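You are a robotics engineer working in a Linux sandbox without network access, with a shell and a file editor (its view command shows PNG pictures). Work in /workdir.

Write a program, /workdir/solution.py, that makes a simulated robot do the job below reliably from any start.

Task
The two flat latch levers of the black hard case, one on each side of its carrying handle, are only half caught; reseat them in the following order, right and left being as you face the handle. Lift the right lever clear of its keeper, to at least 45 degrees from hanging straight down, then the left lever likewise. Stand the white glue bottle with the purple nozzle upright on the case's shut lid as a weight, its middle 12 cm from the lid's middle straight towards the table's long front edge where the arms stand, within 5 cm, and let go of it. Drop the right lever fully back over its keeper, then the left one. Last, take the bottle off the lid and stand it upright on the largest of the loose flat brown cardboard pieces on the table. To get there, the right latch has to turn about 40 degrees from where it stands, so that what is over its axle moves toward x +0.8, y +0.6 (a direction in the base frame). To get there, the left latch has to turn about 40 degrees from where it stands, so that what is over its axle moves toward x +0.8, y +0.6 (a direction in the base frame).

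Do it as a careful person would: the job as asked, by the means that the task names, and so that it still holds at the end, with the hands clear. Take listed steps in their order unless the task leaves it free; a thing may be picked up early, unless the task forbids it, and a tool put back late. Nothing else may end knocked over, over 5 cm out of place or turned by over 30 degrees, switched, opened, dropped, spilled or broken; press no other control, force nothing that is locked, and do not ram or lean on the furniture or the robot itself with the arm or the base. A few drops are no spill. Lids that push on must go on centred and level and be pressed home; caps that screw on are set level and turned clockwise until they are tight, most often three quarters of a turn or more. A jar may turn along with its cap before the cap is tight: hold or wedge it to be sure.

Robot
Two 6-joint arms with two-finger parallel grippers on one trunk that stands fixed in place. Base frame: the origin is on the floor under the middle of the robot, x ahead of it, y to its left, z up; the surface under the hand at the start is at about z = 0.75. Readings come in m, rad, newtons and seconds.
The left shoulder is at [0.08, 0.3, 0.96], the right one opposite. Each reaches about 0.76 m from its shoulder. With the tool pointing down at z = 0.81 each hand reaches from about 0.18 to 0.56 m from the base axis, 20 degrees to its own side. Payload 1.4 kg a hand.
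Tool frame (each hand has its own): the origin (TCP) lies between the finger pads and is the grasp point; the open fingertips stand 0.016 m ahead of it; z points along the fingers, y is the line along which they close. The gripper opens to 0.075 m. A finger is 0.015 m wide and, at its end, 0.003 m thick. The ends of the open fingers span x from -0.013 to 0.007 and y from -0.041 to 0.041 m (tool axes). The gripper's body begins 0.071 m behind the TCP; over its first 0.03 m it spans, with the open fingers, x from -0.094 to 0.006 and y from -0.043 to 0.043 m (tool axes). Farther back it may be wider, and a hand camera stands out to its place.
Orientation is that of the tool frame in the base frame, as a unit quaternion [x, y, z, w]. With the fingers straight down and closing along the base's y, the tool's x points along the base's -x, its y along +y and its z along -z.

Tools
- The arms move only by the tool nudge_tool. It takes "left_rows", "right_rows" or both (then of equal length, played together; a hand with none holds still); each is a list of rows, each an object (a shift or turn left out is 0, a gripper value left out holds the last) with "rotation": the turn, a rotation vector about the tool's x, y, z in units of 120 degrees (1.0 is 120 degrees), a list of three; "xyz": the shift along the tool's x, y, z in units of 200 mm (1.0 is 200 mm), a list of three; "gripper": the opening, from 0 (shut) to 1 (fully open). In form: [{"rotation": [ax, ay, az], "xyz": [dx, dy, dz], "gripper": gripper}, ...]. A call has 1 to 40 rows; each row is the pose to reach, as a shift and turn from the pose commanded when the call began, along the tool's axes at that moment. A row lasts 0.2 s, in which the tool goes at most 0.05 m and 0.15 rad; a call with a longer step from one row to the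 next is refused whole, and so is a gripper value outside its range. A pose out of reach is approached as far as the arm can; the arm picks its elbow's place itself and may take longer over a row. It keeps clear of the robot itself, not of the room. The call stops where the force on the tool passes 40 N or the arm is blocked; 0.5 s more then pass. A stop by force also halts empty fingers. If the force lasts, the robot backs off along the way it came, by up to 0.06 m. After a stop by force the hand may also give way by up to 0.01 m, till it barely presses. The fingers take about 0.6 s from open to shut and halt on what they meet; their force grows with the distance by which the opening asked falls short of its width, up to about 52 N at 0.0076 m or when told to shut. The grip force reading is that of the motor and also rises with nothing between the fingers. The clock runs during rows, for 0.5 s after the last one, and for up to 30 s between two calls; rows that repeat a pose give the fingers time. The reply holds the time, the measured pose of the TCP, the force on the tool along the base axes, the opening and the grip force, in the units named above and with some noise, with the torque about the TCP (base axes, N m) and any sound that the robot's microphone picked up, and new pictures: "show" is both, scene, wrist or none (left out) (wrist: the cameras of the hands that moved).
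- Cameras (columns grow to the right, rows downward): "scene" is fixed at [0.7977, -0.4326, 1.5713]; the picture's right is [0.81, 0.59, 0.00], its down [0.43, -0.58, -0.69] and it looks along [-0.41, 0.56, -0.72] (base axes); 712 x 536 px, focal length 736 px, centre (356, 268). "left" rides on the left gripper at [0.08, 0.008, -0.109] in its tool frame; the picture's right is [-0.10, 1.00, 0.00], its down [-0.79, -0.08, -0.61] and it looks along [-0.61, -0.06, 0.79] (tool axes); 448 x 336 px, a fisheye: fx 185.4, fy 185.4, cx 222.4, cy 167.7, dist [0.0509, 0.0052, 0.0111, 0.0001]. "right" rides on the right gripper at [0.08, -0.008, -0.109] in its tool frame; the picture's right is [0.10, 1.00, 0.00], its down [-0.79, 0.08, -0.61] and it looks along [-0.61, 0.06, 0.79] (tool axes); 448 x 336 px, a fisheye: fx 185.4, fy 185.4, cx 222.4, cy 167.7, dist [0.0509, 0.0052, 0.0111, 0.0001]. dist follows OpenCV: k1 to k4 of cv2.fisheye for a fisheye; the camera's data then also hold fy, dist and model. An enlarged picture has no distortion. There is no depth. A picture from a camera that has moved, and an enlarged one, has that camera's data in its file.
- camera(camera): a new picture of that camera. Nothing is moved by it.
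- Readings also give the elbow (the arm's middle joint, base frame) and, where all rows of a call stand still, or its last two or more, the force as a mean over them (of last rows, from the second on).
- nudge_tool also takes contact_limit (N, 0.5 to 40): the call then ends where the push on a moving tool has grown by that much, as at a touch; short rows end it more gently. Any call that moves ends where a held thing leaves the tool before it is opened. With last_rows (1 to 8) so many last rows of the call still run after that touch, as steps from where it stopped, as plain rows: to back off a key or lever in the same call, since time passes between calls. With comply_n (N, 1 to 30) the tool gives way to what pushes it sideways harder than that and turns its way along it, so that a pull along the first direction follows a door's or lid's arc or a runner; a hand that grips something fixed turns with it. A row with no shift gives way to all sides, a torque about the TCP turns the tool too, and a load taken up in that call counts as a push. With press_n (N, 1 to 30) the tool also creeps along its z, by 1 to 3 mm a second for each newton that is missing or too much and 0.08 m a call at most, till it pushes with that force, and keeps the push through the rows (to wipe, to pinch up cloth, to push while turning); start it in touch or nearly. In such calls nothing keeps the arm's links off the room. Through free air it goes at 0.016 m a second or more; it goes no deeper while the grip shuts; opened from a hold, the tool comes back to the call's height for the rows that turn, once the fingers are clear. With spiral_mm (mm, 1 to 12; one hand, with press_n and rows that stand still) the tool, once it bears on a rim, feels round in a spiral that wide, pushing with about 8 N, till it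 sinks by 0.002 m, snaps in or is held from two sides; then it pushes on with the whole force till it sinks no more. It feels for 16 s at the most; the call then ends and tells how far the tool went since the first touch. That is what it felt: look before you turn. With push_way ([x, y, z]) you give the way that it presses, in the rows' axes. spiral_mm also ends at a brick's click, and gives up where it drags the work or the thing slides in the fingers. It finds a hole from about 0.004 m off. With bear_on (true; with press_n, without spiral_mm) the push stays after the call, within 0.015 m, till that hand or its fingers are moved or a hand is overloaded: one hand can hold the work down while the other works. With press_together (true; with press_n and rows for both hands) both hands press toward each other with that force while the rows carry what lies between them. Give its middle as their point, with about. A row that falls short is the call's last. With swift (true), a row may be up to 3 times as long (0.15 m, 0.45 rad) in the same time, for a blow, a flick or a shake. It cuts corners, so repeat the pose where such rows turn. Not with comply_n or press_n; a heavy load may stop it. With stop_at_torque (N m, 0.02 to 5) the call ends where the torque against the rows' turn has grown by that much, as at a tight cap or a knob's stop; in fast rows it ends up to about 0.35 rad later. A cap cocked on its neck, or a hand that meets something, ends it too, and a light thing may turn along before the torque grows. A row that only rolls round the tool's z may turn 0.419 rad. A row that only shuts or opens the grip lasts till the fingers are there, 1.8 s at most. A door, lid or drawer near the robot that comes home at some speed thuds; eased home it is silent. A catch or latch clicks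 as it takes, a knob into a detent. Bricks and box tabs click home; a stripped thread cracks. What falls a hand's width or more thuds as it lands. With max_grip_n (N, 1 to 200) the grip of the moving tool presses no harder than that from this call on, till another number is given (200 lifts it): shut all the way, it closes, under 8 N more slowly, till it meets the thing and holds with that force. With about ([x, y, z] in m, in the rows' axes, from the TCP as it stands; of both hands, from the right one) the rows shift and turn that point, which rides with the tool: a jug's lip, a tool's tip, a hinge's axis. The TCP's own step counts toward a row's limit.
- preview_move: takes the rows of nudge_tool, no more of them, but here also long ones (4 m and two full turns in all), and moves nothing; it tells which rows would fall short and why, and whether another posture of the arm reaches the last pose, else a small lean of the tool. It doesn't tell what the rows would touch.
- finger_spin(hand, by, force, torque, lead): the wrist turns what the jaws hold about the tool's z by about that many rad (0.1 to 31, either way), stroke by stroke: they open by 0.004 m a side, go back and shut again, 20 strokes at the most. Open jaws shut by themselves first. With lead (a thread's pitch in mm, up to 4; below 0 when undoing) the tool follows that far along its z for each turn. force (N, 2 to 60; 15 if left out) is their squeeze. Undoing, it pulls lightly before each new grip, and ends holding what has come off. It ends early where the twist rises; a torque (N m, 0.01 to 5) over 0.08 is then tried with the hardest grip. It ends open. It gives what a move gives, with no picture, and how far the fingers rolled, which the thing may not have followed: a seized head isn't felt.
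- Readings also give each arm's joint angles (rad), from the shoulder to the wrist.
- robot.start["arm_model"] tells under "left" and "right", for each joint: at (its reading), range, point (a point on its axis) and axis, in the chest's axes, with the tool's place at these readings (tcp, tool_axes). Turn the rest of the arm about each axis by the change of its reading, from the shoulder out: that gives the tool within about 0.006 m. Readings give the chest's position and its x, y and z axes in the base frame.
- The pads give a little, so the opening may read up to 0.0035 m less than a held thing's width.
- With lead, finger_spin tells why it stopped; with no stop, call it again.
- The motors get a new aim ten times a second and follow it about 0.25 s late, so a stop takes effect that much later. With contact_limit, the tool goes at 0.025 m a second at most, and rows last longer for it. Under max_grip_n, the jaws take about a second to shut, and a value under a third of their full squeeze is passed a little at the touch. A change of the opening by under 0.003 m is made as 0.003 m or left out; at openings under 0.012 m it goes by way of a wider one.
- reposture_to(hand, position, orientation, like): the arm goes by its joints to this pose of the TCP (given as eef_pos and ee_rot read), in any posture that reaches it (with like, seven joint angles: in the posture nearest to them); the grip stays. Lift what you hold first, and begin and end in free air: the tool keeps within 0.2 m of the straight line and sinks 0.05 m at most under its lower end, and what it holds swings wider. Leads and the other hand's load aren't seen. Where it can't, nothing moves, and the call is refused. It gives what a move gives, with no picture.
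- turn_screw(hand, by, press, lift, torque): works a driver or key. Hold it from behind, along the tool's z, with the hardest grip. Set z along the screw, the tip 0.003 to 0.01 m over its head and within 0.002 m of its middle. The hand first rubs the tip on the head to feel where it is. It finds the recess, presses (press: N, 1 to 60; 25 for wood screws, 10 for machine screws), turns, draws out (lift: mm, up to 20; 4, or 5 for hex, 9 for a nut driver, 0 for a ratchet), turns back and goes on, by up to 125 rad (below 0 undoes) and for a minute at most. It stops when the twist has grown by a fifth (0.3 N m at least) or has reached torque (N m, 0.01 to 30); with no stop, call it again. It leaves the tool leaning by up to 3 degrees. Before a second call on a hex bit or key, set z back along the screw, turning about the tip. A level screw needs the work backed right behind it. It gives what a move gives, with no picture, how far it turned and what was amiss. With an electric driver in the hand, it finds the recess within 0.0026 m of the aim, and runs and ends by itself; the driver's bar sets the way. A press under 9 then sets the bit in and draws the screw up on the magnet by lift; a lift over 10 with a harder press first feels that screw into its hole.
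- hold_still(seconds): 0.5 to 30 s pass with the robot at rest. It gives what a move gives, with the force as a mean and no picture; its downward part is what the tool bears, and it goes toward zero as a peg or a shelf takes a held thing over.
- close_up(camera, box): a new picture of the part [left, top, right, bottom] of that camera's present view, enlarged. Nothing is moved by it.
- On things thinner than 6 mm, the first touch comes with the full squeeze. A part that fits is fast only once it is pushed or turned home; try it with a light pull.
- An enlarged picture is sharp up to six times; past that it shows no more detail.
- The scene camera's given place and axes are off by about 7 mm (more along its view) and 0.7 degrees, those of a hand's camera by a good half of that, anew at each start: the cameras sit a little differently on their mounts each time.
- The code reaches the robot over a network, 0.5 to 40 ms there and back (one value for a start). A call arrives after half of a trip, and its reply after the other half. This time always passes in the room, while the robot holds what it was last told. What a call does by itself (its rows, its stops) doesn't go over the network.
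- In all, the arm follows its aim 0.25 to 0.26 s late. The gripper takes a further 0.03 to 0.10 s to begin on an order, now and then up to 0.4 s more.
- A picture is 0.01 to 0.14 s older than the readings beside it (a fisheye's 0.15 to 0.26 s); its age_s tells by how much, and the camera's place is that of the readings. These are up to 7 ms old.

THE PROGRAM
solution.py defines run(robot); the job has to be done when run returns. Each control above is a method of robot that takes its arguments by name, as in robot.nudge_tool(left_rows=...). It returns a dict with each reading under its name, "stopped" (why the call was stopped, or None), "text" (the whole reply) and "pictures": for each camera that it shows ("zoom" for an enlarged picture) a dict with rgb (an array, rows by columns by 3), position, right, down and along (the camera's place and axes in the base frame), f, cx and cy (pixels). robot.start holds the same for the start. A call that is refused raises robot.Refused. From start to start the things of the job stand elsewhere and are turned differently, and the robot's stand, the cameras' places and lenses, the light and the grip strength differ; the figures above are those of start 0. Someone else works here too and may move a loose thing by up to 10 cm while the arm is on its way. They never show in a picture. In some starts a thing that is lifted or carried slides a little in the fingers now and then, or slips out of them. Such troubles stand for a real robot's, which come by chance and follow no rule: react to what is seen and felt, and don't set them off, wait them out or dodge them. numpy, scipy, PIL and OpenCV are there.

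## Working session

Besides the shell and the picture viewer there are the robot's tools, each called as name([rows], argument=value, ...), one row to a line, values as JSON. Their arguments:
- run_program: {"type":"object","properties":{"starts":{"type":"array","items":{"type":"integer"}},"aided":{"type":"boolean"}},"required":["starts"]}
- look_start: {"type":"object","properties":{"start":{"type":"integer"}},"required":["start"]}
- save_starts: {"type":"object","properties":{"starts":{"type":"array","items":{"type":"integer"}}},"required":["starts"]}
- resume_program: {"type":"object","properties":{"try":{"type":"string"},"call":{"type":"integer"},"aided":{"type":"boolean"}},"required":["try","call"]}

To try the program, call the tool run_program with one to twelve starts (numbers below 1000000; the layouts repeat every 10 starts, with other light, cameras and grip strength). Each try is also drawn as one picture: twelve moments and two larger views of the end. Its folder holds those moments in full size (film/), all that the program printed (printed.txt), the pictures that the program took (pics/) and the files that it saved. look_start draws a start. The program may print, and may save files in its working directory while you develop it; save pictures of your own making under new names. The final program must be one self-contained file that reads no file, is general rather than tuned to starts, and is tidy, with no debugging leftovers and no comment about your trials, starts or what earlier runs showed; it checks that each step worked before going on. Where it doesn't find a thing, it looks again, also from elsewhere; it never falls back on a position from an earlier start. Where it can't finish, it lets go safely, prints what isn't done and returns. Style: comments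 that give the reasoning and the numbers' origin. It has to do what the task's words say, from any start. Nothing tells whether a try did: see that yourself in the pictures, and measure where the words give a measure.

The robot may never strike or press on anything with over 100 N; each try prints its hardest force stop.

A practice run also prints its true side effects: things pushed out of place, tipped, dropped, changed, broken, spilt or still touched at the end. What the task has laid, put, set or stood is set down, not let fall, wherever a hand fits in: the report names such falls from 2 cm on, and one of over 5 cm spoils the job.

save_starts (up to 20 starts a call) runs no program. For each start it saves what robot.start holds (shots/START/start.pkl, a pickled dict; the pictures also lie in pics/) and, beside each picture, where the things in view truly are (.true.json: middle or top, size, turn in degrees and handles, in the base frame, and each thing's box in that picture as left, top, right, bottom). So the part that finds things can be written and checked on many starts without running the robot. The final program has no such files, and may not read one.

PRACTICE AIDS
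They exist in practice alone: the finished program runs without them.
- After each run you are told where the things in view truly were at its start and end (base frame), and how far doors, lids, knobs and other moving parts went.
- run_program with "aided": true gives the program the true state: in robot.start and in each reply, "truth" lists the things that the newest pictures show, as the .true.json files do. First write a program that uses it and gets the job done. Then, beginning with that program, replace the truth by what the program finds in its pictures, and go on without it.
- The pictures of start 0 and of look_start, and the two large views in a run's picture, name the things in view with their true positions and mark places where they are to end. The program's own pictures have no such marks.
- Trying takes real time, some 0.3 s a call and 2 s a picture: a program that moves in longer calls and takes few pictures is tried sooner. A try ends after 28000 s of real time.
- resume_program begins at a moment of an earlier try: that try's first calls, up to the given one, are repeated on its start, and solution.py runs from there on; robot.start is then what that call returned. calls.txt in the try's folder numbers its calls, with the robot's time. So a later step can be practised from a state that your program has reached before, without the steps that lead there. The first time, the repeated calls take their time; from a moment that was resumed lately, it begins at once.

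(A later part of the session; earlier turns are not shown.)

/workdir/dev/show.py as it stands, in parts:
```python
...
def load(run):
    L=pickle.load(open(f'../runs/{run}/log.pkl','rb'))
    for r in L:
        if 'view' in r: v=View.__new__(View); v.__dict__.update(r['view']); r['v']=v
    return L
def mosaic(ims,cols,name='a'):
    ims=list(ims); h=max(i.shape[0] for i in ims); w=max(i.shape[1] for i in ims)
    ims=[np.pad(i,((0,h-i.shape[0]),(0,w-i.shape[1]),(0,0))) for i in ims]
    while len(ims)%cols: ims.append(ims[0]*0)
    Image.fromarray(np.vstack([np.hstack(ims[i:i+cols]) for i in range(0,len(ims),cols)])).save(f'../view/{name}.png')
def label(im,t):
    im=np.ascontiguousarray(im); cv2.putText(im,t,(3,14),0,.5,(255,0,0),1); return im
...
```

View /workdir/view/a.png

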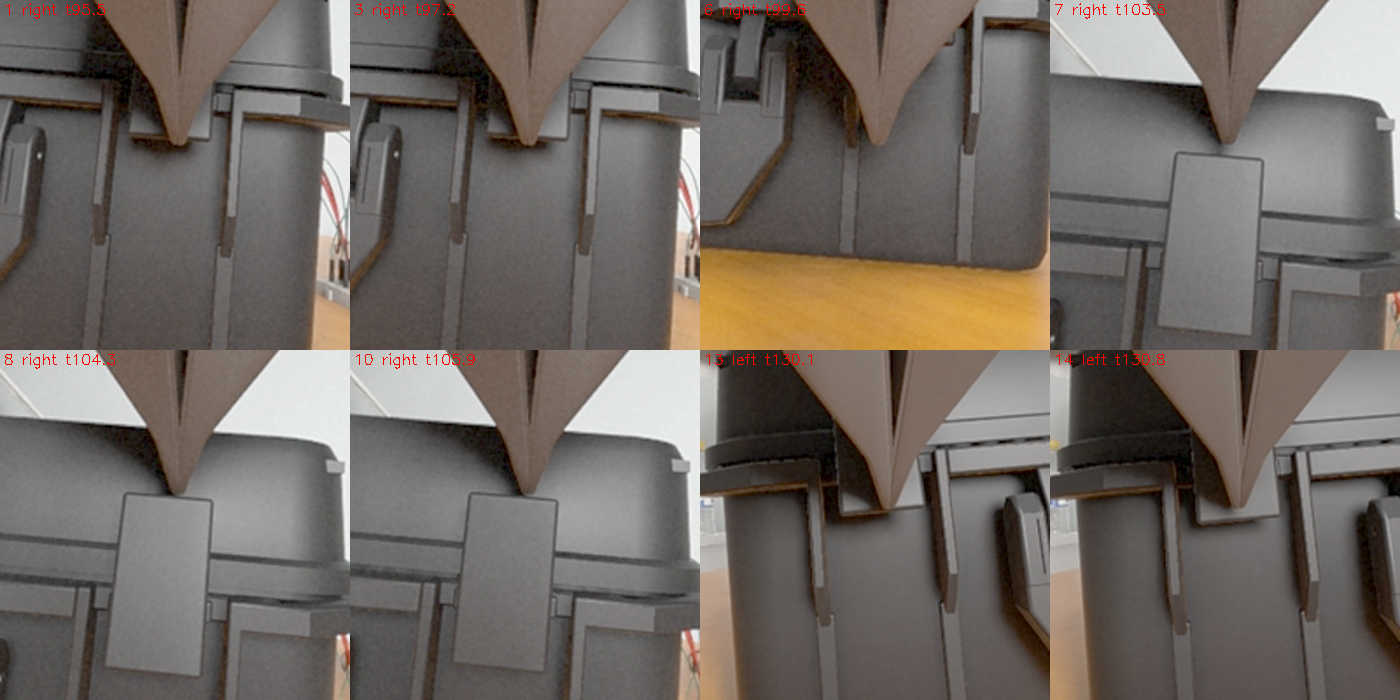

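```bash
cd /workdir; ls; ls dev runs; cat dev/build.sh; wc -l dev/*.py
```

```text
dev
pics
runs
shots
solution.py
start0
view
dev:
ba.pkl
ba.py
build.sh
ctl.py
e1.py
e2.py
e3.py
e4.py
e5.py
e6.py
f1.py
kin.py
mot.py
reach.py
rect.py
show.py
t1.py
t2.py
t3.py
vis.py

runs:
002_start11
003_start0
004_start2
005_start2
006_start2
006_start3
007_start2
008_start2
#!/bin/sh
cd /workdir/dev; cat "$@" | grep -v -E '^from (kin|vis|ctl|vis2) import' > ../solution.py
   53 dev/ba.py
  103 dev/ctl.py
   16 dev/e1.py
   28 dev/e2.py
   48 dev/e3.py
   15 dev/e4.py
   83 dev/e5.py
   32 dev/e6.py
   13 dev/f1.py
   43 dev/kin.py
   35 dev/mot.py
   16 dev/reach.py
   20 dev/rect.py
   23 dev/show.py
   16 dev/t1.py
   29 dev/t2.py
   19 dev/t3.py
  129 dev/vis.py
  721 total
```

```bash
cd /workdir/dev; cat kin.py vis.py
```

```text
import numpy as np, cv2
from scipy.spatial.transform import Rotation as Rot

def rotm(v):
    return cv2.Rodrigues(np.asarray(v, float))[0]
def rotv(R):
    return Rot.from_matrix(R).as_rotvec()
def unit(v):
    v = np.asarray(v, float); return v / np.linalg.norm(v)
def tool_axes(heading, pitch, roll=0.0):
    h, p = np.radians(heading), np.radians(pitch)
    z = np.array([np.cos(h)*np.cos(p), np.sin(h)*np.cos(p), -np.sin(p)])
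    y = np.array([-np.sin(h), np.cos(h), 0.0])
    return np.column_stack([np.cross(y, z), y, z]) @ rotm([0, 0, np.radians(roll)])

class Kin:
    def __init__(s, start, side):
        m = start["arm_model"][side]
        C = np.array(start["chest axes"]).T; c = np.array(start["chest position"])
        s.at = np.array(m["at"]); s.rng = np.array(m["range"])
        s.pt = np.array(m["point"]) @ C.T + c; s.ax = np.array(m["axis"]) @ C.T
        s.tcp = C @ np.array(m["tcp"]) + c
        u,_,vt = np.linalg.svd(C @ np.array(m["tool_axes"]).T); s.R = u@vt
        s.J = [i for i in range(7) if np.linalg.norm(s.ax[i]) > .5]
    def fk(s, q):
        R = np.eye(3); t = np.zeros(3); P=[]; A=[]
        for i in s.J:
            a = R @ unit(s.ax[i]); p = R @ s.pt[i] + t
            P.append(p); A.append(a)
            D = rotm(a * (q[i] - s.at[i]))
            R = D @ R; t = D @ (t - p) + p
        return R @ s.tcp + t, R @ s.R, np.array(P), np.array(A)
    def ik(s, p, R, q0=None, it=60):
        q = np.array(s.at if q0 is None else q0, float)
        for _ in range(it):
            pp, RR, P, A = s.fk(q)
            e = np.r_[p - pp, 0.2*rotv(R @ RR.T)]
            if np.linalg.norm(e) < 1e-4: break
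            Jm = np.vstack([np.cross(A, pp - P).T, 0.2*A.T])
            d = Jm.T @ np.linalg.solve(Jm @ Jm.T + 2e-4*np.eye(6), e)
            d *= min(1, 0.4/np.abs(d).max())
            q[s.J] += d; q = np.clip(q, s.rng[:,0], s.rng[:,1])
        return q, np.linalg.norm(e)
from kin import *
MM=1e-3
class View:
    def __init__(s, pic):
        s.rgb=pic["rgb"]; s.h,s.w=s.rgb.shape[:2]
        s.c=np.array(pic["position"],float)
        u,_,vt=np.linalg.svd(np.column_stack([pic["right"],pic["down"],pic["along"]])); s.R=u@vt
        s.f,s.mid=pic["f"],np.array([pic["cx"],pic["cy"]]); s.dist=pic.get("dist")
    def local(s,P): return (P-s.c)@s.R
    def pix(s,q):
        if s.dist is None: return s.mid+s.f*q[...,:2]/np.maximum(q[...,2:],1e-3)
        r=np.linalg.norm(q[...,:2],axis=-1,keepdims=True)+1e-9; t=np.arctan2(r,q[...,2:])
        return s.mid+s.f*q[...,:2]/r*t*np.polyval(np.r_[np.asarray(s.dist)[::-1],1],t*t)
    def project(s,P): return s.pix(s.local(np.asarray(P)))
    def rays(s,px):
        d=(np.asarray(px,float)-s.mid)/s.f
        if s.dist is None: q=np.concatenate([d,np.ones_like(d[...,:1])],-1)
        else:
            r=np.linalg.norm(d,axis=-1,keepdims=True)+1e-9; t=r
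            for _ in range(8): t=r/np.polyval(np.r_[np.asarray(s.dist)[::-1],1],t*t)
            q=np.concatenate([d/r*np.sin(t),np.cos(t)],-1)
        return q/np.linalg.norm(q,axis=-1,keepdims=True)@s.R.T
def sample(img,px,border=0.0):
    px=np.asarray(px,np.float32); sh=px.shape[:-1]
    out=cv2.remap(img,px.reshape(-1,sh[-1],2),None,cv2.INTER_LINEAR,borderMode=cv2.BORDER_CONSTANT,borderValue=border)
    return out.reshape(sh+img.shape[2:])
def blur(a,s): return cv2.GaussianBlur(a,(0,0),s)
def hand_mask(v,p,R,width,grow=3):
    m=np.zeros((v.h,v.w),np.uint8); w=width/2
    parts=[[(x,y,z) for x in (-.094,.008) for y in (-.052,.052) for z in (-.069,-.1)]]
    for s in (-1,1):
        parts.append([(x,s*(w+y),z) for x,y,z in [(.006,0,.016),(.006,.003,.016),(-.004,0,.016),(-.004,.003,.016),(.007,0,-.07),(.007,.022,-.07),(-.06,0,-.07),(-.06,.022,-.07),(.007,.022,-.052),(-.055,0,-.05)]])
    for P in parts:
        P=np.array(P); P=np.concatenate([(P[:,None]*t+P[None]*(1-t)).reshape(-1,3) for t in (0,.25,.5)])
        px=np.clip(v.project(p+P@R.T),-3000,3000)
        cv2.fillConvexPoly(m,cv2.convexHull(px.astype(np.int32)),1)
    return cv2.dilate(m,np.ones((2*grow+1,)*2,np.uint8))>0
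NB=12
class Edges:
    def __init__(s,img,hidden=None,scales=(6,2.5,1.0),weak=None):
        g=blur(img,0.8); s.h,s.w=img.shape[:2]
        gx,gy=cv2.Sobel(g,cv2.CV_32F,1,0)/8,cv2.Sobel(g,cv2.CV_32F,0,1)/8
        maps=[]
        for k in range(NB):
            a=np.pi*k/NB; c,sn=np.cos(a),np.sin(a)
            y,x=np.mgrid[-5:6,-5:6]; K=np.exp(-(x*c+y*sn)**2/.4-(y*c-x*sn)**2/14).astype(np.float32); K/=K.sum()
            e=np.abs(cv2.filter2D(gx*c+gy*sn,-1,K))-np.abs(cv2.filter2D(gy*c-gx*sn,-1,K))
            maps.append(np.maximum(e if e.ndim==2 else e.max(2),0))
        maps=np.array(maps,np.float32); top=maps.max(0)
        s.weak=weak or max(3*np.median(top if hidden is None else top[~hidden]),0.012)
        maps=maps/(maps+np.float32(s.weak))
        if hidden is not None: maps[:,hidden]=0.12
        s.levels=[np.vstack([blur(m,sc) for m in maps]) for sc in scales]
    def at(s,px,bins,level):
        inside=(px[...,0]>=0)&(px[...,0]<=s.w-1)&(px[...,1]>=0)&(px[...,1]<=s.h-1)
        q=px+np.stack([0*bins,bins*s.h],-1)
        return np.where(inside,sample(s.levels[level],q),0.12)
def bins_of(d):
    return np.round((np.arctan2(d[...,1],d[...,0])+np.pi/2)/np.pi*NB).astype(int)%NB
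def evolve(score,spread,rounds,size=120,first=4000,seed=0):
    rng=np.random.default_rng(seed); spread=np.asarray(spread,float); d=len(spread)
    X=rng.normal(size=(first,d))*spread; X[0]=0
    for level,n in enumerate(rounds):
        S=score(X,level)
        if level==0: k=np.argsort(-S)[:size]; X,S=X[k],S[k]
        for _ in range(n):
            a,b=rng.integers(size,size=(2,size)); best=np.argsort(-S)[rng.integers(size//5,size=size)]
            Y=X+rng.uniform(0,.9,(size,1))*(X[best]-X)+rng.uniform(.2,.7,(size,1))*(X[a]-X[b])+rng.normal(size=X.shape)*spread*.01
            T=score(Y,level); up=T>S; X[up],S[up]=Y[up],T[up]
    k=np.argmax(S); return X[k],S[k]
def along_lines(lines,step):
    P,T,I=[],[],[]
    for i,(a,b) in enumerate(lines):
        a,b=np.array(a,float),np.array(b,float); n=max(1,int(round(np.linalg.norm(b-a)/step)))
        P+=[a+(b-a)*(k+.5)/n for k in range(n)]; T+=[unit(b-a)]*n; I+=[i]*n
    return np.array(P),np.array(T),np.array(I)
def acrossY(x,z,y0,y1): return ((x,y0,z),(x,y1,z))
def upZ(x,y,z0,z1): return ((x,y,z0),(x,y,z1))
FRONT=[acrossY(12,0,0,150),acrossY(12,158,0,150),acrossY(4,117,0,98),acrossY(4,108,0,98),acrossY(4,117,135,155),acrossY(4,108,135,155),
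 acrossY(-10,96.5,42,90),acrossY(-10,104,42,90),acrossY(-7,97,142,158),acrossY(-7,104,142,158),acrossY(4,97,0,28),acrossY(4,104,0,28),
 upZ(-7.3,92,62,102),upZ(-7.3,95.3,62,102),upZ(-7.3,137.7,62,102),upZ(-7.3,141,62,96),
 upZ(7.5,91.5,4,42),upZ(7.5,97,4,42),upZ(7.5,136.5,4,42),upZ(7.5,142,4,42),
 upZ(-11,70,51,80),upZ(-11,36,46,80),((-11,70,49),(-12,51,16)),((-12,36,43),(-12,31,33)),((-12,51,16),(-12,31,15)),
 acrossY(-5,33,0,28),acrossY(-5,14,0,28),acrossY(-11,62,46,60),upZ(-11,45,63,78),upZ(-11,61,63,78),upZ(-12,30,16,32)]
def mirrored(lines): return list(lines)+[tuple((x,-y,z) for x,y,z in l) for l in lines]
def limbs(cam):
    out=[]
    for s in (1,-1):
        c=np.array([32,s*158.]); d=unit(c-cam[:2]); e=c+20*s*np.array([-d[1],d[0]])
        out+=[upZ(e[0],e[1],12,90),upZ(e[0],e[1],122,148)]
    return out
def moved(X,P,about):
    Rm=Rot.from_rotvec(X[:,3:6]).as_matrix()
    return (P-about)@Rm.transpose(0,2,1)+(about+X[:,:3])[:,None]
def grey(v): return np.log(v.rgb.astype(np.float32).mean(2)+10)
def fit_front(v,hidden,O,C,about,spread=(.018,.06),lines=None):
    """O,C: prior pose of the case. returns O,C,score"""
    cam=C.T@(v.c-O)/MM
    lb=limbs(cam)
    P,T,I=along_lines(mirrored(lines or FRONT)+lb,7); P=P*MM
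    g=grey(v); E=Edges(g,hidden)
    Rl=v.R.T@C; tl=v.local(O)
    proj=lambda Q: v.pix(Q@Rl.T+tl)
    bins=bins_of(proj(P+T*MM)-proj(P))
    S,_,K=along_lines(mirrored((lines or FRONT)[:2])+lb,14); S=S*MM
    out=np.array([[0,0,-1],[0,0,1]]*2+[[0,1,0]]*2+[[0,-1,0]]*2)[K]*MM
    gs=blur(g,2); gs[hidden]=np.nan
    sig=np.repeat(spread,3)
    def score(X,level):
        e=E.at(proj(moved(X,P,about)),bins,level).mean(1)
        k=(7,4,3)[level]
        c=sample(gs,proj(moved(X,S+k*out,about)),np.nan)-sample(gs,proj(moved(X,S-k*out,about)),np.nan)
        c=np.nan_to_num(np.clip(c,-.3,.6),nan=.3).mean(1)
        return e+(.4,.25,.1)[level]*c-.0015*((X/sig)**2).sum(1)
    x,s=evolve(score,sig,(20,25,35))
    Rm=rotm(x[3:]); O2=O+C@(about+x[:3]-Rm@about); C2=C@Rm
    px=v.project(O2+P@C2.T); ok=sample((~hidden).astype(np.float32),px[None])[0]>.5
    q=E.at(px[None],bins,2)[0][ok].mean()
    return O2,C2,q,x,ok.mean()
def lever_lines(y,deg,cam=None,w=13.7,t=7.4,a=-3.3,b=46.9):
    th=np.radians(deg); d=np.array([-np.sin(th),0,-np.cos(th)]); o=np.array([-np.cos(th),0,np.sin(th)])
    c=lambda s,k,t=t: np.array([0,y+k*w,130])+d*s+o*t
    return [(c(a,1),c(b,1)),(c(a,-1),c(b,-1)),(c(b,1),c(b,-1)),(c(a,1),c(a,-1))]
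def draw(v,lines,O,C,im=None,col=(0,255,0),k=1):
    if im is None: im=cv2.resize((255*(v.rgb/255.)**.55).astype(np.uint8),None,fx=k,fy=k,interpolation=cv2.INTER_CUBIC)
    P,_,_=along_lines(lines,4)
    for x,y in (v.project(O+P*MM@C.T)+.5)*k-.5:
        if 0<=x<im.shape[1]-1 and 0<=y<im.shape[0]-1: im[int(round(y)),int(round(x))]=col; im[int(round(y))-1,int(round(x))]=col
    return im
```

```bash
cd /workdir/dev; cat ctl.py e5.py e6.py show.py
```

```text
from vis import *
np.set_printoptions(precision=1,suppress=True,linewidth=200)
LOG=[]; MOV=[]
TIP=np.array([.006,0,.0155]); TIP_OUT=.0022
FRICTION=np.array([3,11,0,8,6,8,5.5])*1e-3; STIFF=np.array([80,80,80,15,15,15.])
def between(p0,R0,p,R,step,turn):
    w=rotv(R@R0.T); n=int(max(1,np.ceil(np.linalg.norm(p-p0)/step),np.ceil(np.linalg.norm(w)/turn)))
    return [(p0+(p-p0)*i/n,rotm(w*i/n)@R0) for i in range(1,n+1)]
class Arm:
    def __init__(s,robot,side):
        s.robot,s.side=robot,side; s.kin=Kin(robot.start,side); s.state=robot.start
        s.goal=np.zeros(3); s.aim=s.reading(); s.shift=np.zeros(3); s.twist=np.eye(3); s.mount=np.zeros(3)
        s.eye=View(robot.start["pictures"][side]); p,R=s.reading()
        s.eye.c,s.eye.R=R.T@(s.eye.c-p),R.T@s.eye.R
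    def get(s,k): return s.state[s.side+"_"+k]
    def reading(s): return np.array(s.get("eef_pos")),Rot.from_quat(s.get("ee_rot")).as_matrix()
    def pose(s):
        p,R=s.reading(); return p+s.shift,R@s.twist
    def joints(s): return s.kin.ik(*s.reading(),s.get("joint angles"))[0]
    def solve(s,p,R,q=None): return s.kin.ik(p-s.shift,R@s.twist.T,q)
    def play(s,aims,grip=None,**kw):
        poses=[]
        for p,R in aims: poses+=between(*(poses[-1] if poses else s.aim),p,R,.045,.14)
        for i in range(0,len(poses),40):
            p0,R0=s.aim; rows=[]
            for p,R in poses[i:i+40]:
                row={"xyz":(R0.T@(p-p0)/0.2).tolist(),"rotation":(rotv(R0.T@R)/np.radians(120)).tolist()}
                if grip is not None: row["gripper"]=float(np.clip(grip/.075,0,1))
                rows.append(row)
            s.state=s.robot.nudge_tool(**{s.side+"_rows":rows},**kw)
            s.aim=(p,R); p,R=s.reading()
            print(' ',s.side[0],'t',s.state['time'],'p',np.round(s.pose()[0]*1e3),'err',(s.pose()[0]-s.goal)*1e3,'lag',(p-s.aim[0])*1e3,'%.1fd'%np.degrees(np.linalg.norm(rotv(R@s.aim[1].T))),'F',s.get('ft_force'),'w',s.get('width'),s.get('gripper_force'),s.state['stopped'] or '',[l for l in s.state['text'].split('\n') if not l.startswith(('left_','right_','time','chest')) and 'allow a turn' not in l] or '')
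            if s.state["stopped"]: s.aim=s.reading(); return False
        return True
    def home(s,p,R):
        s.state=s.robot.reposture_to(hand=s.side,position=p.tolist(),orientation=Rot.from_matrix(R).as_quat().tolist(),like=s.get('joint angles')); s.aim=(p,R)
    def follow(s,qs,push=None,trim=0,**kw):
        q0=s.joints(); aims=[]; lead=np.zeros(7)
            d=q-q0; lead=np.where(abs(d)>.002,np.sign(d),lead); q0=np.where(abs(d)>.002,q,q0)
            qa=q+lead*FRICTION
            if push is not None:
                p,R,P,A=s.kin.fk(q); qa[s.kin.J]+=np.cross(A,p-P)@np.broadcast_to(push,(len(qs),3))[k]/STIFF
            p,R=s.kin.fk(qa)[:2]; aims.append((p+trim,R))
        s.goal=s.kin.fk(qs[-1])[0]+s.shift
        return s.play(aims,**kw)
    def path(s,poses):
        qs=[s.joints()]
        for p,R in poses: qs.append(s.solve(p,R,qs[-1])[0])
        return qs[1:]
    def line(s,p,R,step=.02,**kw): return s.follow(s.path(between(*s.pose(),p,R,step,.08)),**kw)
    def travel(s,p,R,pace=1.,**kw):
        q0=s.joints(); q1,e=s.solve(p,R,q0); assert e<.003,e
        n=int(np.ceil(max(np.linalg.norm(p-s.pose()[0])/.028,abs(q1-q0).max()/.09)/pace))+1
        t=np.linspace(0,1,n+1)[1:]; t=t*t*(3-2*t)
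        return s.follow([q0+(q1-q0)*k for k in t],**kw)
    def settle(s,p,R,tol=.002,tries=3,**kw):
        trim=np.zeros(3)
        for i in range(tries):
            e=p-s.pose()[0]
            if np.linalg.norm(e)<tol: break
            if not s.line(p,R,trim=trim,**kw): return False
            trim=trim+.7*np.clip(p-s.pose()[0],-.004,.004)
        return np.linalg.norm(p-s.pose()[0])<2*tol
    def jaws(s,width,rows=1,**kw):
        s.play([s.aim]*rows,grip=width,**kw); return s.get("width")
    def look(s,box=None):
        pic=s.robot.close_up(camera=s.side,box=[int(b) for b in box])["pictures"]["zoom"] if box is not None else s.robot.camera(camera=s.side)["pictures"][s.side]
        v=View(pic); p,R=s.reading(); q,Q=s.pose()
        v.c,v.R=q+Q@(R.T@(v.c-p)+s.mount),Q@R.T@v.R
        v.hidden=hand_mask(v,q,Q,s.get("width"))
        LOG.append(dict(side=s.side,view=dict(v.__dict__),pose=(q,Q),reading=(p,R),width=s.get('width'),q=s.get('joint angles'),time=s.state['time']))
        return v
    def calibrate(s):
        w=s.get("width")/2+TIP_OUT; m=s.eye.project(TIP); v=s.look([m[0]-70,m[1]-55,m[0]+70,m[1]+85]); p,R=s.pose()
        a=blur(v.rgb.astype(np.float32),1); warm=(a[...,0]-a[...,2])/(a[...,0]+a[...,2]+10); found=[]
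        for k in (-1,1):
            u=v.project(p+R@(TIP+[0,k*w,0])); r=int(v.f*.09)
            x0,y0=max(0,int(u[0]-r)),max(0,int(u[1]-r)); win=warm[y0:y0+3*r,x0:x0+2*r]
            thr=(np.median(win[:r//2])+np.percentile(win,8))/2
            n,lab=cv2.connectedComponents((win<thr).astype(np.uint8))
            j=max(range(1,n),key=lambda j:(lab[-1]==j).sum()); ys,xs=np.nonzero(lab==j)
            found.append([x0+xs[ys<=ys.min()+2].mean(),y0+ys.min()-.5])
        d=v.rays(found)@R
        k=np.linalg.lstsq(np.column_stack([-d[0],d[1]]),[0,2*w,0],rcond=None)[0]
        s.mount=s.mount+TIP-((k[0]*d[0]+k[1]*d[1])/2+R.T@(v.c-p)); print('mount',s.side,s.mount*1e3,np.array(found).ravel())
    def correct(s,O,C,O2,C2):
        """the thing known to be at (O,C) was seen at (O2,C2)"""
        q,Q=s.pose(); p,R=s.reading(); D=C@C2.T
        s.shift=O+D@(q-O2)-p; s.twist=R.T@D@Q
        print('  bias',s.side,s.shift*1e3,np.degrees(rotv(s.twist)))
def truth(r,name): return [t for t in r['truth'] if t['name']==name][0]
class Rec:
    def __init__(s,r): s.r=r; s.start=r.start; s.Refused=r.Refused; s.truth=None
    def __getattr__(s,k):
        def f(**kw):
            o=getattr(s.r,k)(**kw)
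            if o.get('truth'):
                t={x['name']:x for x in o['truth']}; s.truth=t
                m=[t[n]['now'] if n in t else None for n in ('right latch','left latch','case lid')]
                if m!=s.__dict__.get('m') : print('      TRUTH',k,m); s.m=m
            return o
        return f
import pickle
WIDE=(104,30,344,270)
def pin(deg,s=39,t=5.4):
    th=np.radians(deg); return np.array([-s*np.sin(th)-t*np.cos(th),0,130-s*np.cos(th)+t*np.sin(th)])*MM
def tangent(deg): return np.array([-np.cos(np.radians(deg)),0,np.sin(np.radians(deg))])
PAD=np.array([-.002,0,.012]); NOSE=np.array([-.002,0,.016])
def sight(A,O,C,y,spread):
    v=A.look(WIDE); O2,C2,q,x,vis=fit_front(v,v.hidden,O,C,np.array([0,y,.09]),spread)
    print('  fit %.2f %.2f'%(q,vis),x[:3]*1e3,np.degrees(x[3:])); LOG[-1]['fit']=(O2,C2)
    A.correct(O,C,O2,C2)
def reach_pitch(A,O,C,y,most):
    for pitch in range(most,5,-3):
        R=tool_axes(35,pitch); q,e=A.solve(O+C@[.005,y,.095]-R@PAD,R)
        if e<1e-3 and q[3]>.55: return R
def lift(A,O,C,y):
    R=reach_pitch(A,O,C,y,30); at=lambda P:O+C@(P+np.array([0,y,0]))-R@PAD
    A.travel(at([-.09,0,.25]),R,grip=.075); A.line(at([-.06,0,.105]),R)
    sight(A,O,C,y,(.018,.06))
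    A.settle(at(pin(19.6)+[-.018,0,0]),R,grip=.05)
    sight(A,O,C,y,(.005,.02))
    A.settle(at(pin(19.6)),R,step=.006,tries=2)
    A.jaws(0,max_grip_n=6); A.look(WIDE)
    p0=A.pose()[0]-C@pin(19.6); th=19.6
    for i in range(5):
        ts=np.linspace(th,min(th+22,63),5)[1:]
        A.follow(A.path([(p0+C@pin(t),R) for t in ts]),push=np.array([C@tangent(t)*(2+i) for t in ts]))
        d=C.T@(A.pose()[0]-p0)-[0,0,.13]; th=np.degrees(np.arctan2(-d[0],-d[2]))-7.9
        print('  theta %.1f r %.1f'%(th,np.hypot(d[0],d[2])*1e3)); A.look(WIDE)
        if th>56: break
    A.line(*A.pose()); A.jaws(.045,max_grip_n=30)
    A.line(at([-.085,0,.125]),R); A.jaws(.075); sight(A,O,C,y,(.008,.03))
    A.line(at([-.09,0,.25]),R)
def shut(A,O,C,y):
    R=reach_pitch(A,O,C,y,30); at=lambda P:O+C@(P+np.array([0,y,0]))-R@NOSE
    A.travel(at([-.09,0,.25]),R,grip=.075); A.line(at([-.085,0,.125]),R)
    sight(A,O,C,y,(.01,.04))
    A.jaws(0,max_grip_n=20); A.line(at([-.07,0,.15]),R); A.settle(at([-.034,0,.142]),R,.003)
    A.follow(A.path([(at(pin(t,36,9)),R) for t in np.linspace(75,10,12)])); A.look(WIDE)
    for f in (2,4,6,8,11):
        A.line(at(pin(0,36,10)),R,push=C@[f,0,-.5*f]); print('  f',f,'nose',C.T@(A.pose()[0]+A.pose()[1]@NOSE-O)*1e3); A.look(WIDE)
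        if A.robot.truth[A.side+' latch']['now']<1: break
    A.line(at([-.06,0,.105]),R); A.jaws(.075); sight(A,O,C,y,(.008,.03))
    A.line(at([-.09,0,.25]),R)
def tb(robot,name='glue bottle'):
    t=truth(robot.camera(camera='scene'),name); print('   TRUE',name,t['centre'],t['yaw'],t['tilt']); return np.array(t['centre']),t['yaw']
def pick(A,robot,base):
    for k in range(2):
        c,yaw=tb(robot); g=np.r_[c[:2],base+.085]; best=None
        for h in (yaw,yaw+180):
          for dh in (0,-10,10):
            R=tool_axes(h+dh,28); q,e=A.solve(g,R); e+=A.solve(g-R[:,2]*.09,R)[1]
            if e<1e-3 and (best is None or abs(q[5]-1.57)+abs(dh)*.03<best[0]): best=(abs(q[5]-1.57)+abs(dh)*.03,R)
        R=best[1]
        if k==0: A.travel(np.r_[(g-R[:,2]*.11)[:2],max(1.02,base+.14)],R,grip=.075)
        A.line(g-R[:,2]*.09,R); A.look(WIDE); A.look()
    A.line(g,R,step=.012); A.look(WIDE); A.jaws(0,max_grip_n=30); A.look(WIDE); tb(robot)
    h=A.pose()[0][2]-base
    A.line(A.pose()[0]+[0,0,.03],R,step=.01); A.look(); tb(robot)
    return h,R
def put(A,robot,xy,base,h,R,zhigh):
    A.line(np.r_[A.pose()[0][:2],zhigh],A.pose()[1],push=np.array([0,0,2.8])); tb(robot)
    A.travel(np.r_[xy,zhigh],R,pace=.7,push=np.array([0,0,2.8])); A.look(); tb(robot)
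    A.line(np.r_[xy,base+h+.015],R,push=np.array([0,0,2.8])); A.look(); tb(robot)
    A.line(np.r_[xy,base+h-.008],R,step=.004); A.look(); tb(robot)
    A.jaws(.075); tb(robot)
    A.line(A.pose()[0]-R[:,2]*.1,R); A.look(WIDE); tb(robot)
def run(robot):
  robot=Rec(robot)
  try:
    L=Arm(robot,'left'); Rr=Arm(robot,'right')
    O=(np.array(truth(robot.start,'left latch')['pivot'])+truth(robot.start,'right latch')['pivot'])/2-[0,0,.13]; C=rotm([0,0,np.radians(35)])
    park={A:(np.array([.33,y,1.05]),tool_axes(0,60)) for A,y in ((L,.3),(Rr,-.33))}
    for A in (L,Rr): A.calibrate(); A.home(A.pose()[0]+[0,0,.12],A.pose()[1])
    lift(Rr,O,C,-.1163); Rr.travel(*park[Rr]); lift(L,O,C,.1163)
    h,R=pick(L,robot,.75)
    spot=(O+C@[.1716,0,0])[:2]-[.12,0]
    put(L,robot,spot,.914,h,tool_axes(-10,25),.914+h+.05); L.travel(*park[L])
    shut(Rr,O,C,-.1163); Rr.travel(*park[Rr]); shut(L,O,C,.1163); L.travel(*park[L])
    h,R=pick(L,robot,.914)
    c,_=tb(robot,'cardboard sheet')
    put(L,robot,c[:2],.753,h,tool_axes(np.degrees(np.arctan2(c[1]-.3,c[0]-.06)),35),.914+h+.05); L.line(L.pose()[0]+[0,0,.12],L.pose()[1])
  finally:
    pickle.dump(LOG,open('log.pkl','wb'))
def resume(robot,n):
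    st=pickle.load(open(f'/workdir/shots/{n}/start.pkl','rb')); print([k for k in robot.start if k not in st],[k for k in st if k not in robot.start])
    s=dict(robot.start); s.setdefault('arm_model',st['arm_model']); s['pictures']={k:robot.camera(camera=k)['pictures'][k] for k in ('left','right')}
    robot.start=s
def run(robot):
  robot=Rec(robot)
  try:
    resume(robot,2)
    L=Arm(robot,'left'); Rr=Arm(robot,'right'); L.mount=np.array([-6.5,4.6,2.1])*MM; Rr.mount=np.array([-1.4,2.1,4.9])*MM
    O=np.array([.6285,.0435,.75]); C=rotm([0,0,np.radians(35)])
    park={A:(np.array([.33,y,1.05]),tool_axes(0,60)) for A,y in ((L,.3),(Rr,-.33))}
    for A,y in ((Rr,-.1163),(L,.1163)):
        A.home(*park[A])
        R=reach_pitch(A,O,C,y,30); at=lambda P:O+C@(P+np.array([0,y,0]))-R@NOSE
        nose=lambda:C.T@(A.pose()[0]+A.pose()[1]@NOSE-O)*1e3
        done=lambda:A.robot.truth[A.side+' latch']['now']<1
        A.travel(at([-.09,0,.25]),R,grip=.075); A.line(at([-.085,0,.125]),R)
        sight(A,O,C,y,(.018,.06))
        A.jaws(0,max_grip_n=20); A.line(at([-.07,0,.15]),R); A.settle(at([-.034,0,.142]),R,.003)
        A.follow(A.path([(at(pin(t,36,9)),R) for t in np.linspace(75,10,12)])); A.look(WIDE)
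        for f,d in ((2,1),(3,3),(4,5),(6,7),(8,9)):
            if done(): break
            A.line(at([-.0135,0,.099]),R,push=C@[f,0,-d]); print('  f',f,d,'nose',nose()); A.look(WIDE)
        if not done():
            A.line(at([-.03,0,.10]),R); A.line(at([-.03,0,.15]),R); A.settle(at([-.001,0,.15]),R); A.look(WIDE)
            for d in (0,2,4,6,8,11):
                A.line(at([-.001,0,.141]),R,push=C@[0,0,-d]); print('  top',d,'nose',nose()); A.look(WIDE)
                if done(): break
        A.line(at([-.06,0,.125]),R); A.jaws(.075); sight(A,O,C,y,(.008,.03))
        A.line(at([-.09,0,.25]),R); A.travel(*park[A])
  finally:
    pickle.dump(LOG,open('log.pkl','wb'))
import pickle,sys; from vis import *
from PIL import Image
def load(run):
    L=pickle.load(open(f'../runs/{run}/log.pkl','rb'))
    for r in L:
        if 'view' in r: v=View.__new__(View); v.__dict__.update(r['view']); r['v']=v
    return L
def mosaic(ims,cols,name='a'):
    ims=list(ims); h=max(i.shape[0] for i in ims); w=max(i.shape[1] for i in ims)
    ims=[np.pad(i,((0,h-i.shape[0]),(0,w-i.shape[1]),(0,0))) for i in ims]
    while len(ims)%cols: ims.append(ims[0]*0)
    Image.fromarray(np.vstack([np.hstack(ims[i:i+cols]) for i in range(0,len(ims),cols)])).save(f'../view/{name}.png')
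def label(im,t):
    im=np.ascontiguousarray(im); cv2.putText(im,t,(3,14),0,.5,(255,0,0),1); return im
if __name__=='__main__':
    L=load(sys.argv[1]); idx=eval(sys.argv[2]); crop=len(sys.argv)>3; ims=[]
    for i in idx:
        r=L[i]; v=r['v']; im=(255*(v.rgb/255.)**.55).astype(np.uint8)
        if 'fit' in r and not crop: im=draw(v,mirrored(FRONT),*r['fit'])
        if r['side']!='scene': im=im[::-1,::-1]
        if crop: im=cv2.resize(im[130:330,130:330],None,fx=1.75,fy=1.75,interpolation=cv2.INTER_CUBIC)
        ims.append(label(im,'%d %s t%.1f'%(i,r['side'],r['time'])))
    mosaic(ims,4 if crop else 3)
```

```bash
cd /workdir/dev; cat > sc.py <<'E'
import pickle,sys,json; from show import *
def st(n): return pickle.load(open(f'../shots/{n}/start.pkl','rb'))
if __name__=='__main__':
    ims=[label(st(n)['pictures']['scene']['rgb'].copy(),str(n)) for n in eval(sys.argv[1])]
    mosaic(ims,3)
E
python3 sc.py "range(0,9)"; cp ../view/a.png ../view/b.png; python3 sc.py "range(9,18)"; ls ../shots/0/pics; python3 -c "
import json;d=json.load(open('../shots/0/pics/'+[f for f in __import__('os').listdir('../shots/0/pics') if 'scene' in f and 'true' in f][0]));print(json.dumps(d)[:3500])"
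```

```text
000_left.json
000_left.png
000_left.true.json
000_right.json
000_right.png
000_right.true.json
000_scene.json
000_scene.png
000_scene.true.json
{"time_s": 0.0, "things": [{"name": "right latch", "centre": [0.686, -0.058, 0.86], "handles": [[0.68, -0.063, 0.843]], "moves": "turns", "axis": [-0.57, 0.82, 0.0], "pivot": [0.695, -0.052, 0.88], "now": 19.6, "shut_open": [0.0, 70.0], "box": [465, 450, 495, 496]}, {"name": "left latch", "centre": [0.553, 0.132, 0.86], "handles": [[0.547, 0.128, 0.843]], "moves": "turns", "axis": [-0.57, 0.82, 0.0], "pivot": [0.562, 0.139, 0.88], "now": 19.6, "shut_open": [0.0, 70.0], "box": [449, 284, 473, 324]}, {"name": "glue bottle", "centre": [0.47, -0.139, 0.837], "size": [0.066, 0.042, 0.175], "yaw": -101.0, "tilt": 0, "foot_top_z": [0.75, 0.925], "box": [242, 388, 302, 493]}, {"name": "case lid", "centre": [0.769, 0.142, 0.898], "handles": [[0.632, 0.046, 0.864]], "moves": "turns", "axis": [-0.57, 0.82, 0.0], "pivot": [0.917, 0.245, 0.859], "now": 0.4, "shut_open": [0.0, 112.0], "box": [467, 245, 712, 536]}, {"name": "cardboard sheet", "centre": [0.305, 0.034, 0.751], "size": [0.153, 0.111, 0.003], "yaw": 157.0, "tilt": 0, "foot_top_z": [0.75, 0.753], "box": [209, 274, 326, 373]}, {"name": "pencil", "centre": [0.48, 0.34, 0.754], "size": [0.172, 0.008, 0.008], "yaw": -70.0, "tilt": 0, "foot_top_z": [0.75, 0.758], "box": [471, 210, 489, 268]}, {"name": "cardboard offcut", "centre": [0.471, 0.521, 0.751], "size": [0.057, 0.03, 0.003], "yaw": -130.0, "tilt": 0, "foot_top_z": [0.75, 0.753], "box": [508, 176, 544, 193]}, {"name": "pen pot", "centre": [0.61, 0.46, 0.799], "size": [0.08, 0.08, 0.098], "yaw": -90.0, "tilt": 0, "foot_top_z": [0.75, 0.848], "box": [561, 175, 630, 247]}, {"name": "cardboard offcut", "centre": [0.391, 0.619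, 0.751], "size": [0.074, 0.041, 0.003], "yaw": -65.0, "tilt": 0, "foot_top_z": [0.75, 0.753], "box": [500, 127, 522, 153]}, {"name": "carrying handle", "centre": [0.627, 0.042, 0.793], "handles": [[0.627, 0.042, 0.774]], "moves": "turns", "axis": [-0.57, 0.82, 0.0], "pivot": [0.627, 0.042, 0.826], "now": 0.0, "shut_open": [0.0, 90.0], "box": [457, 346, 478, 464]}, {"name": "wooden ball", "centre": [0.724, -0.192, 0.778], "size": [0.019, 0.019, 0.019], "yaw": -90.0, "tilt": 61, "foot_top_z": [0.762, 0.794]}, {"name": "eraser", "centre": [0.515, 0.635, 0.756], "size": [0.062, 0.022, 0.012], "yaw": -105.0, "tilt": 0, "foot_top_z": [0.75, 0.762], "box": [562, 147, 594, 171]}, {"name": "mug", "centre": [0.63, 0.62, 0.797], "size": [0.116, 0.078, 0.095], "yaw": 40.0, "tilt": 0, "foot_top_z": [0.75, 0.845], "handles": [[0.671, 0.654, 0.805]], "box": [604, 131, 682, 204]}, {"name": "case computer", "centre": [0.771, 0.143, 0.806], "size": [0.38, 0.364, 0.113], "yaw": -55.0, "tilt": 0, "foot_top_z": [0.75, 0.863], "box": [460, 275, 513, 536]}, {"name": "wooden ball", "centre": [0.805, -0.407, 0.86], "size": [0.019, 0.019, 0.019], "yaw": 89.0, "tilt": 98, "foot_top_z": [0.846, 0.874]}, {"name": "craft stick", "centre": [0.495, -0.7, 0.751], "size": [0.114, 0.01, 0.002], "yaw": -78.0, "tilt": 0, "foot_top_z": [0.75, 0.752]}]}
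```

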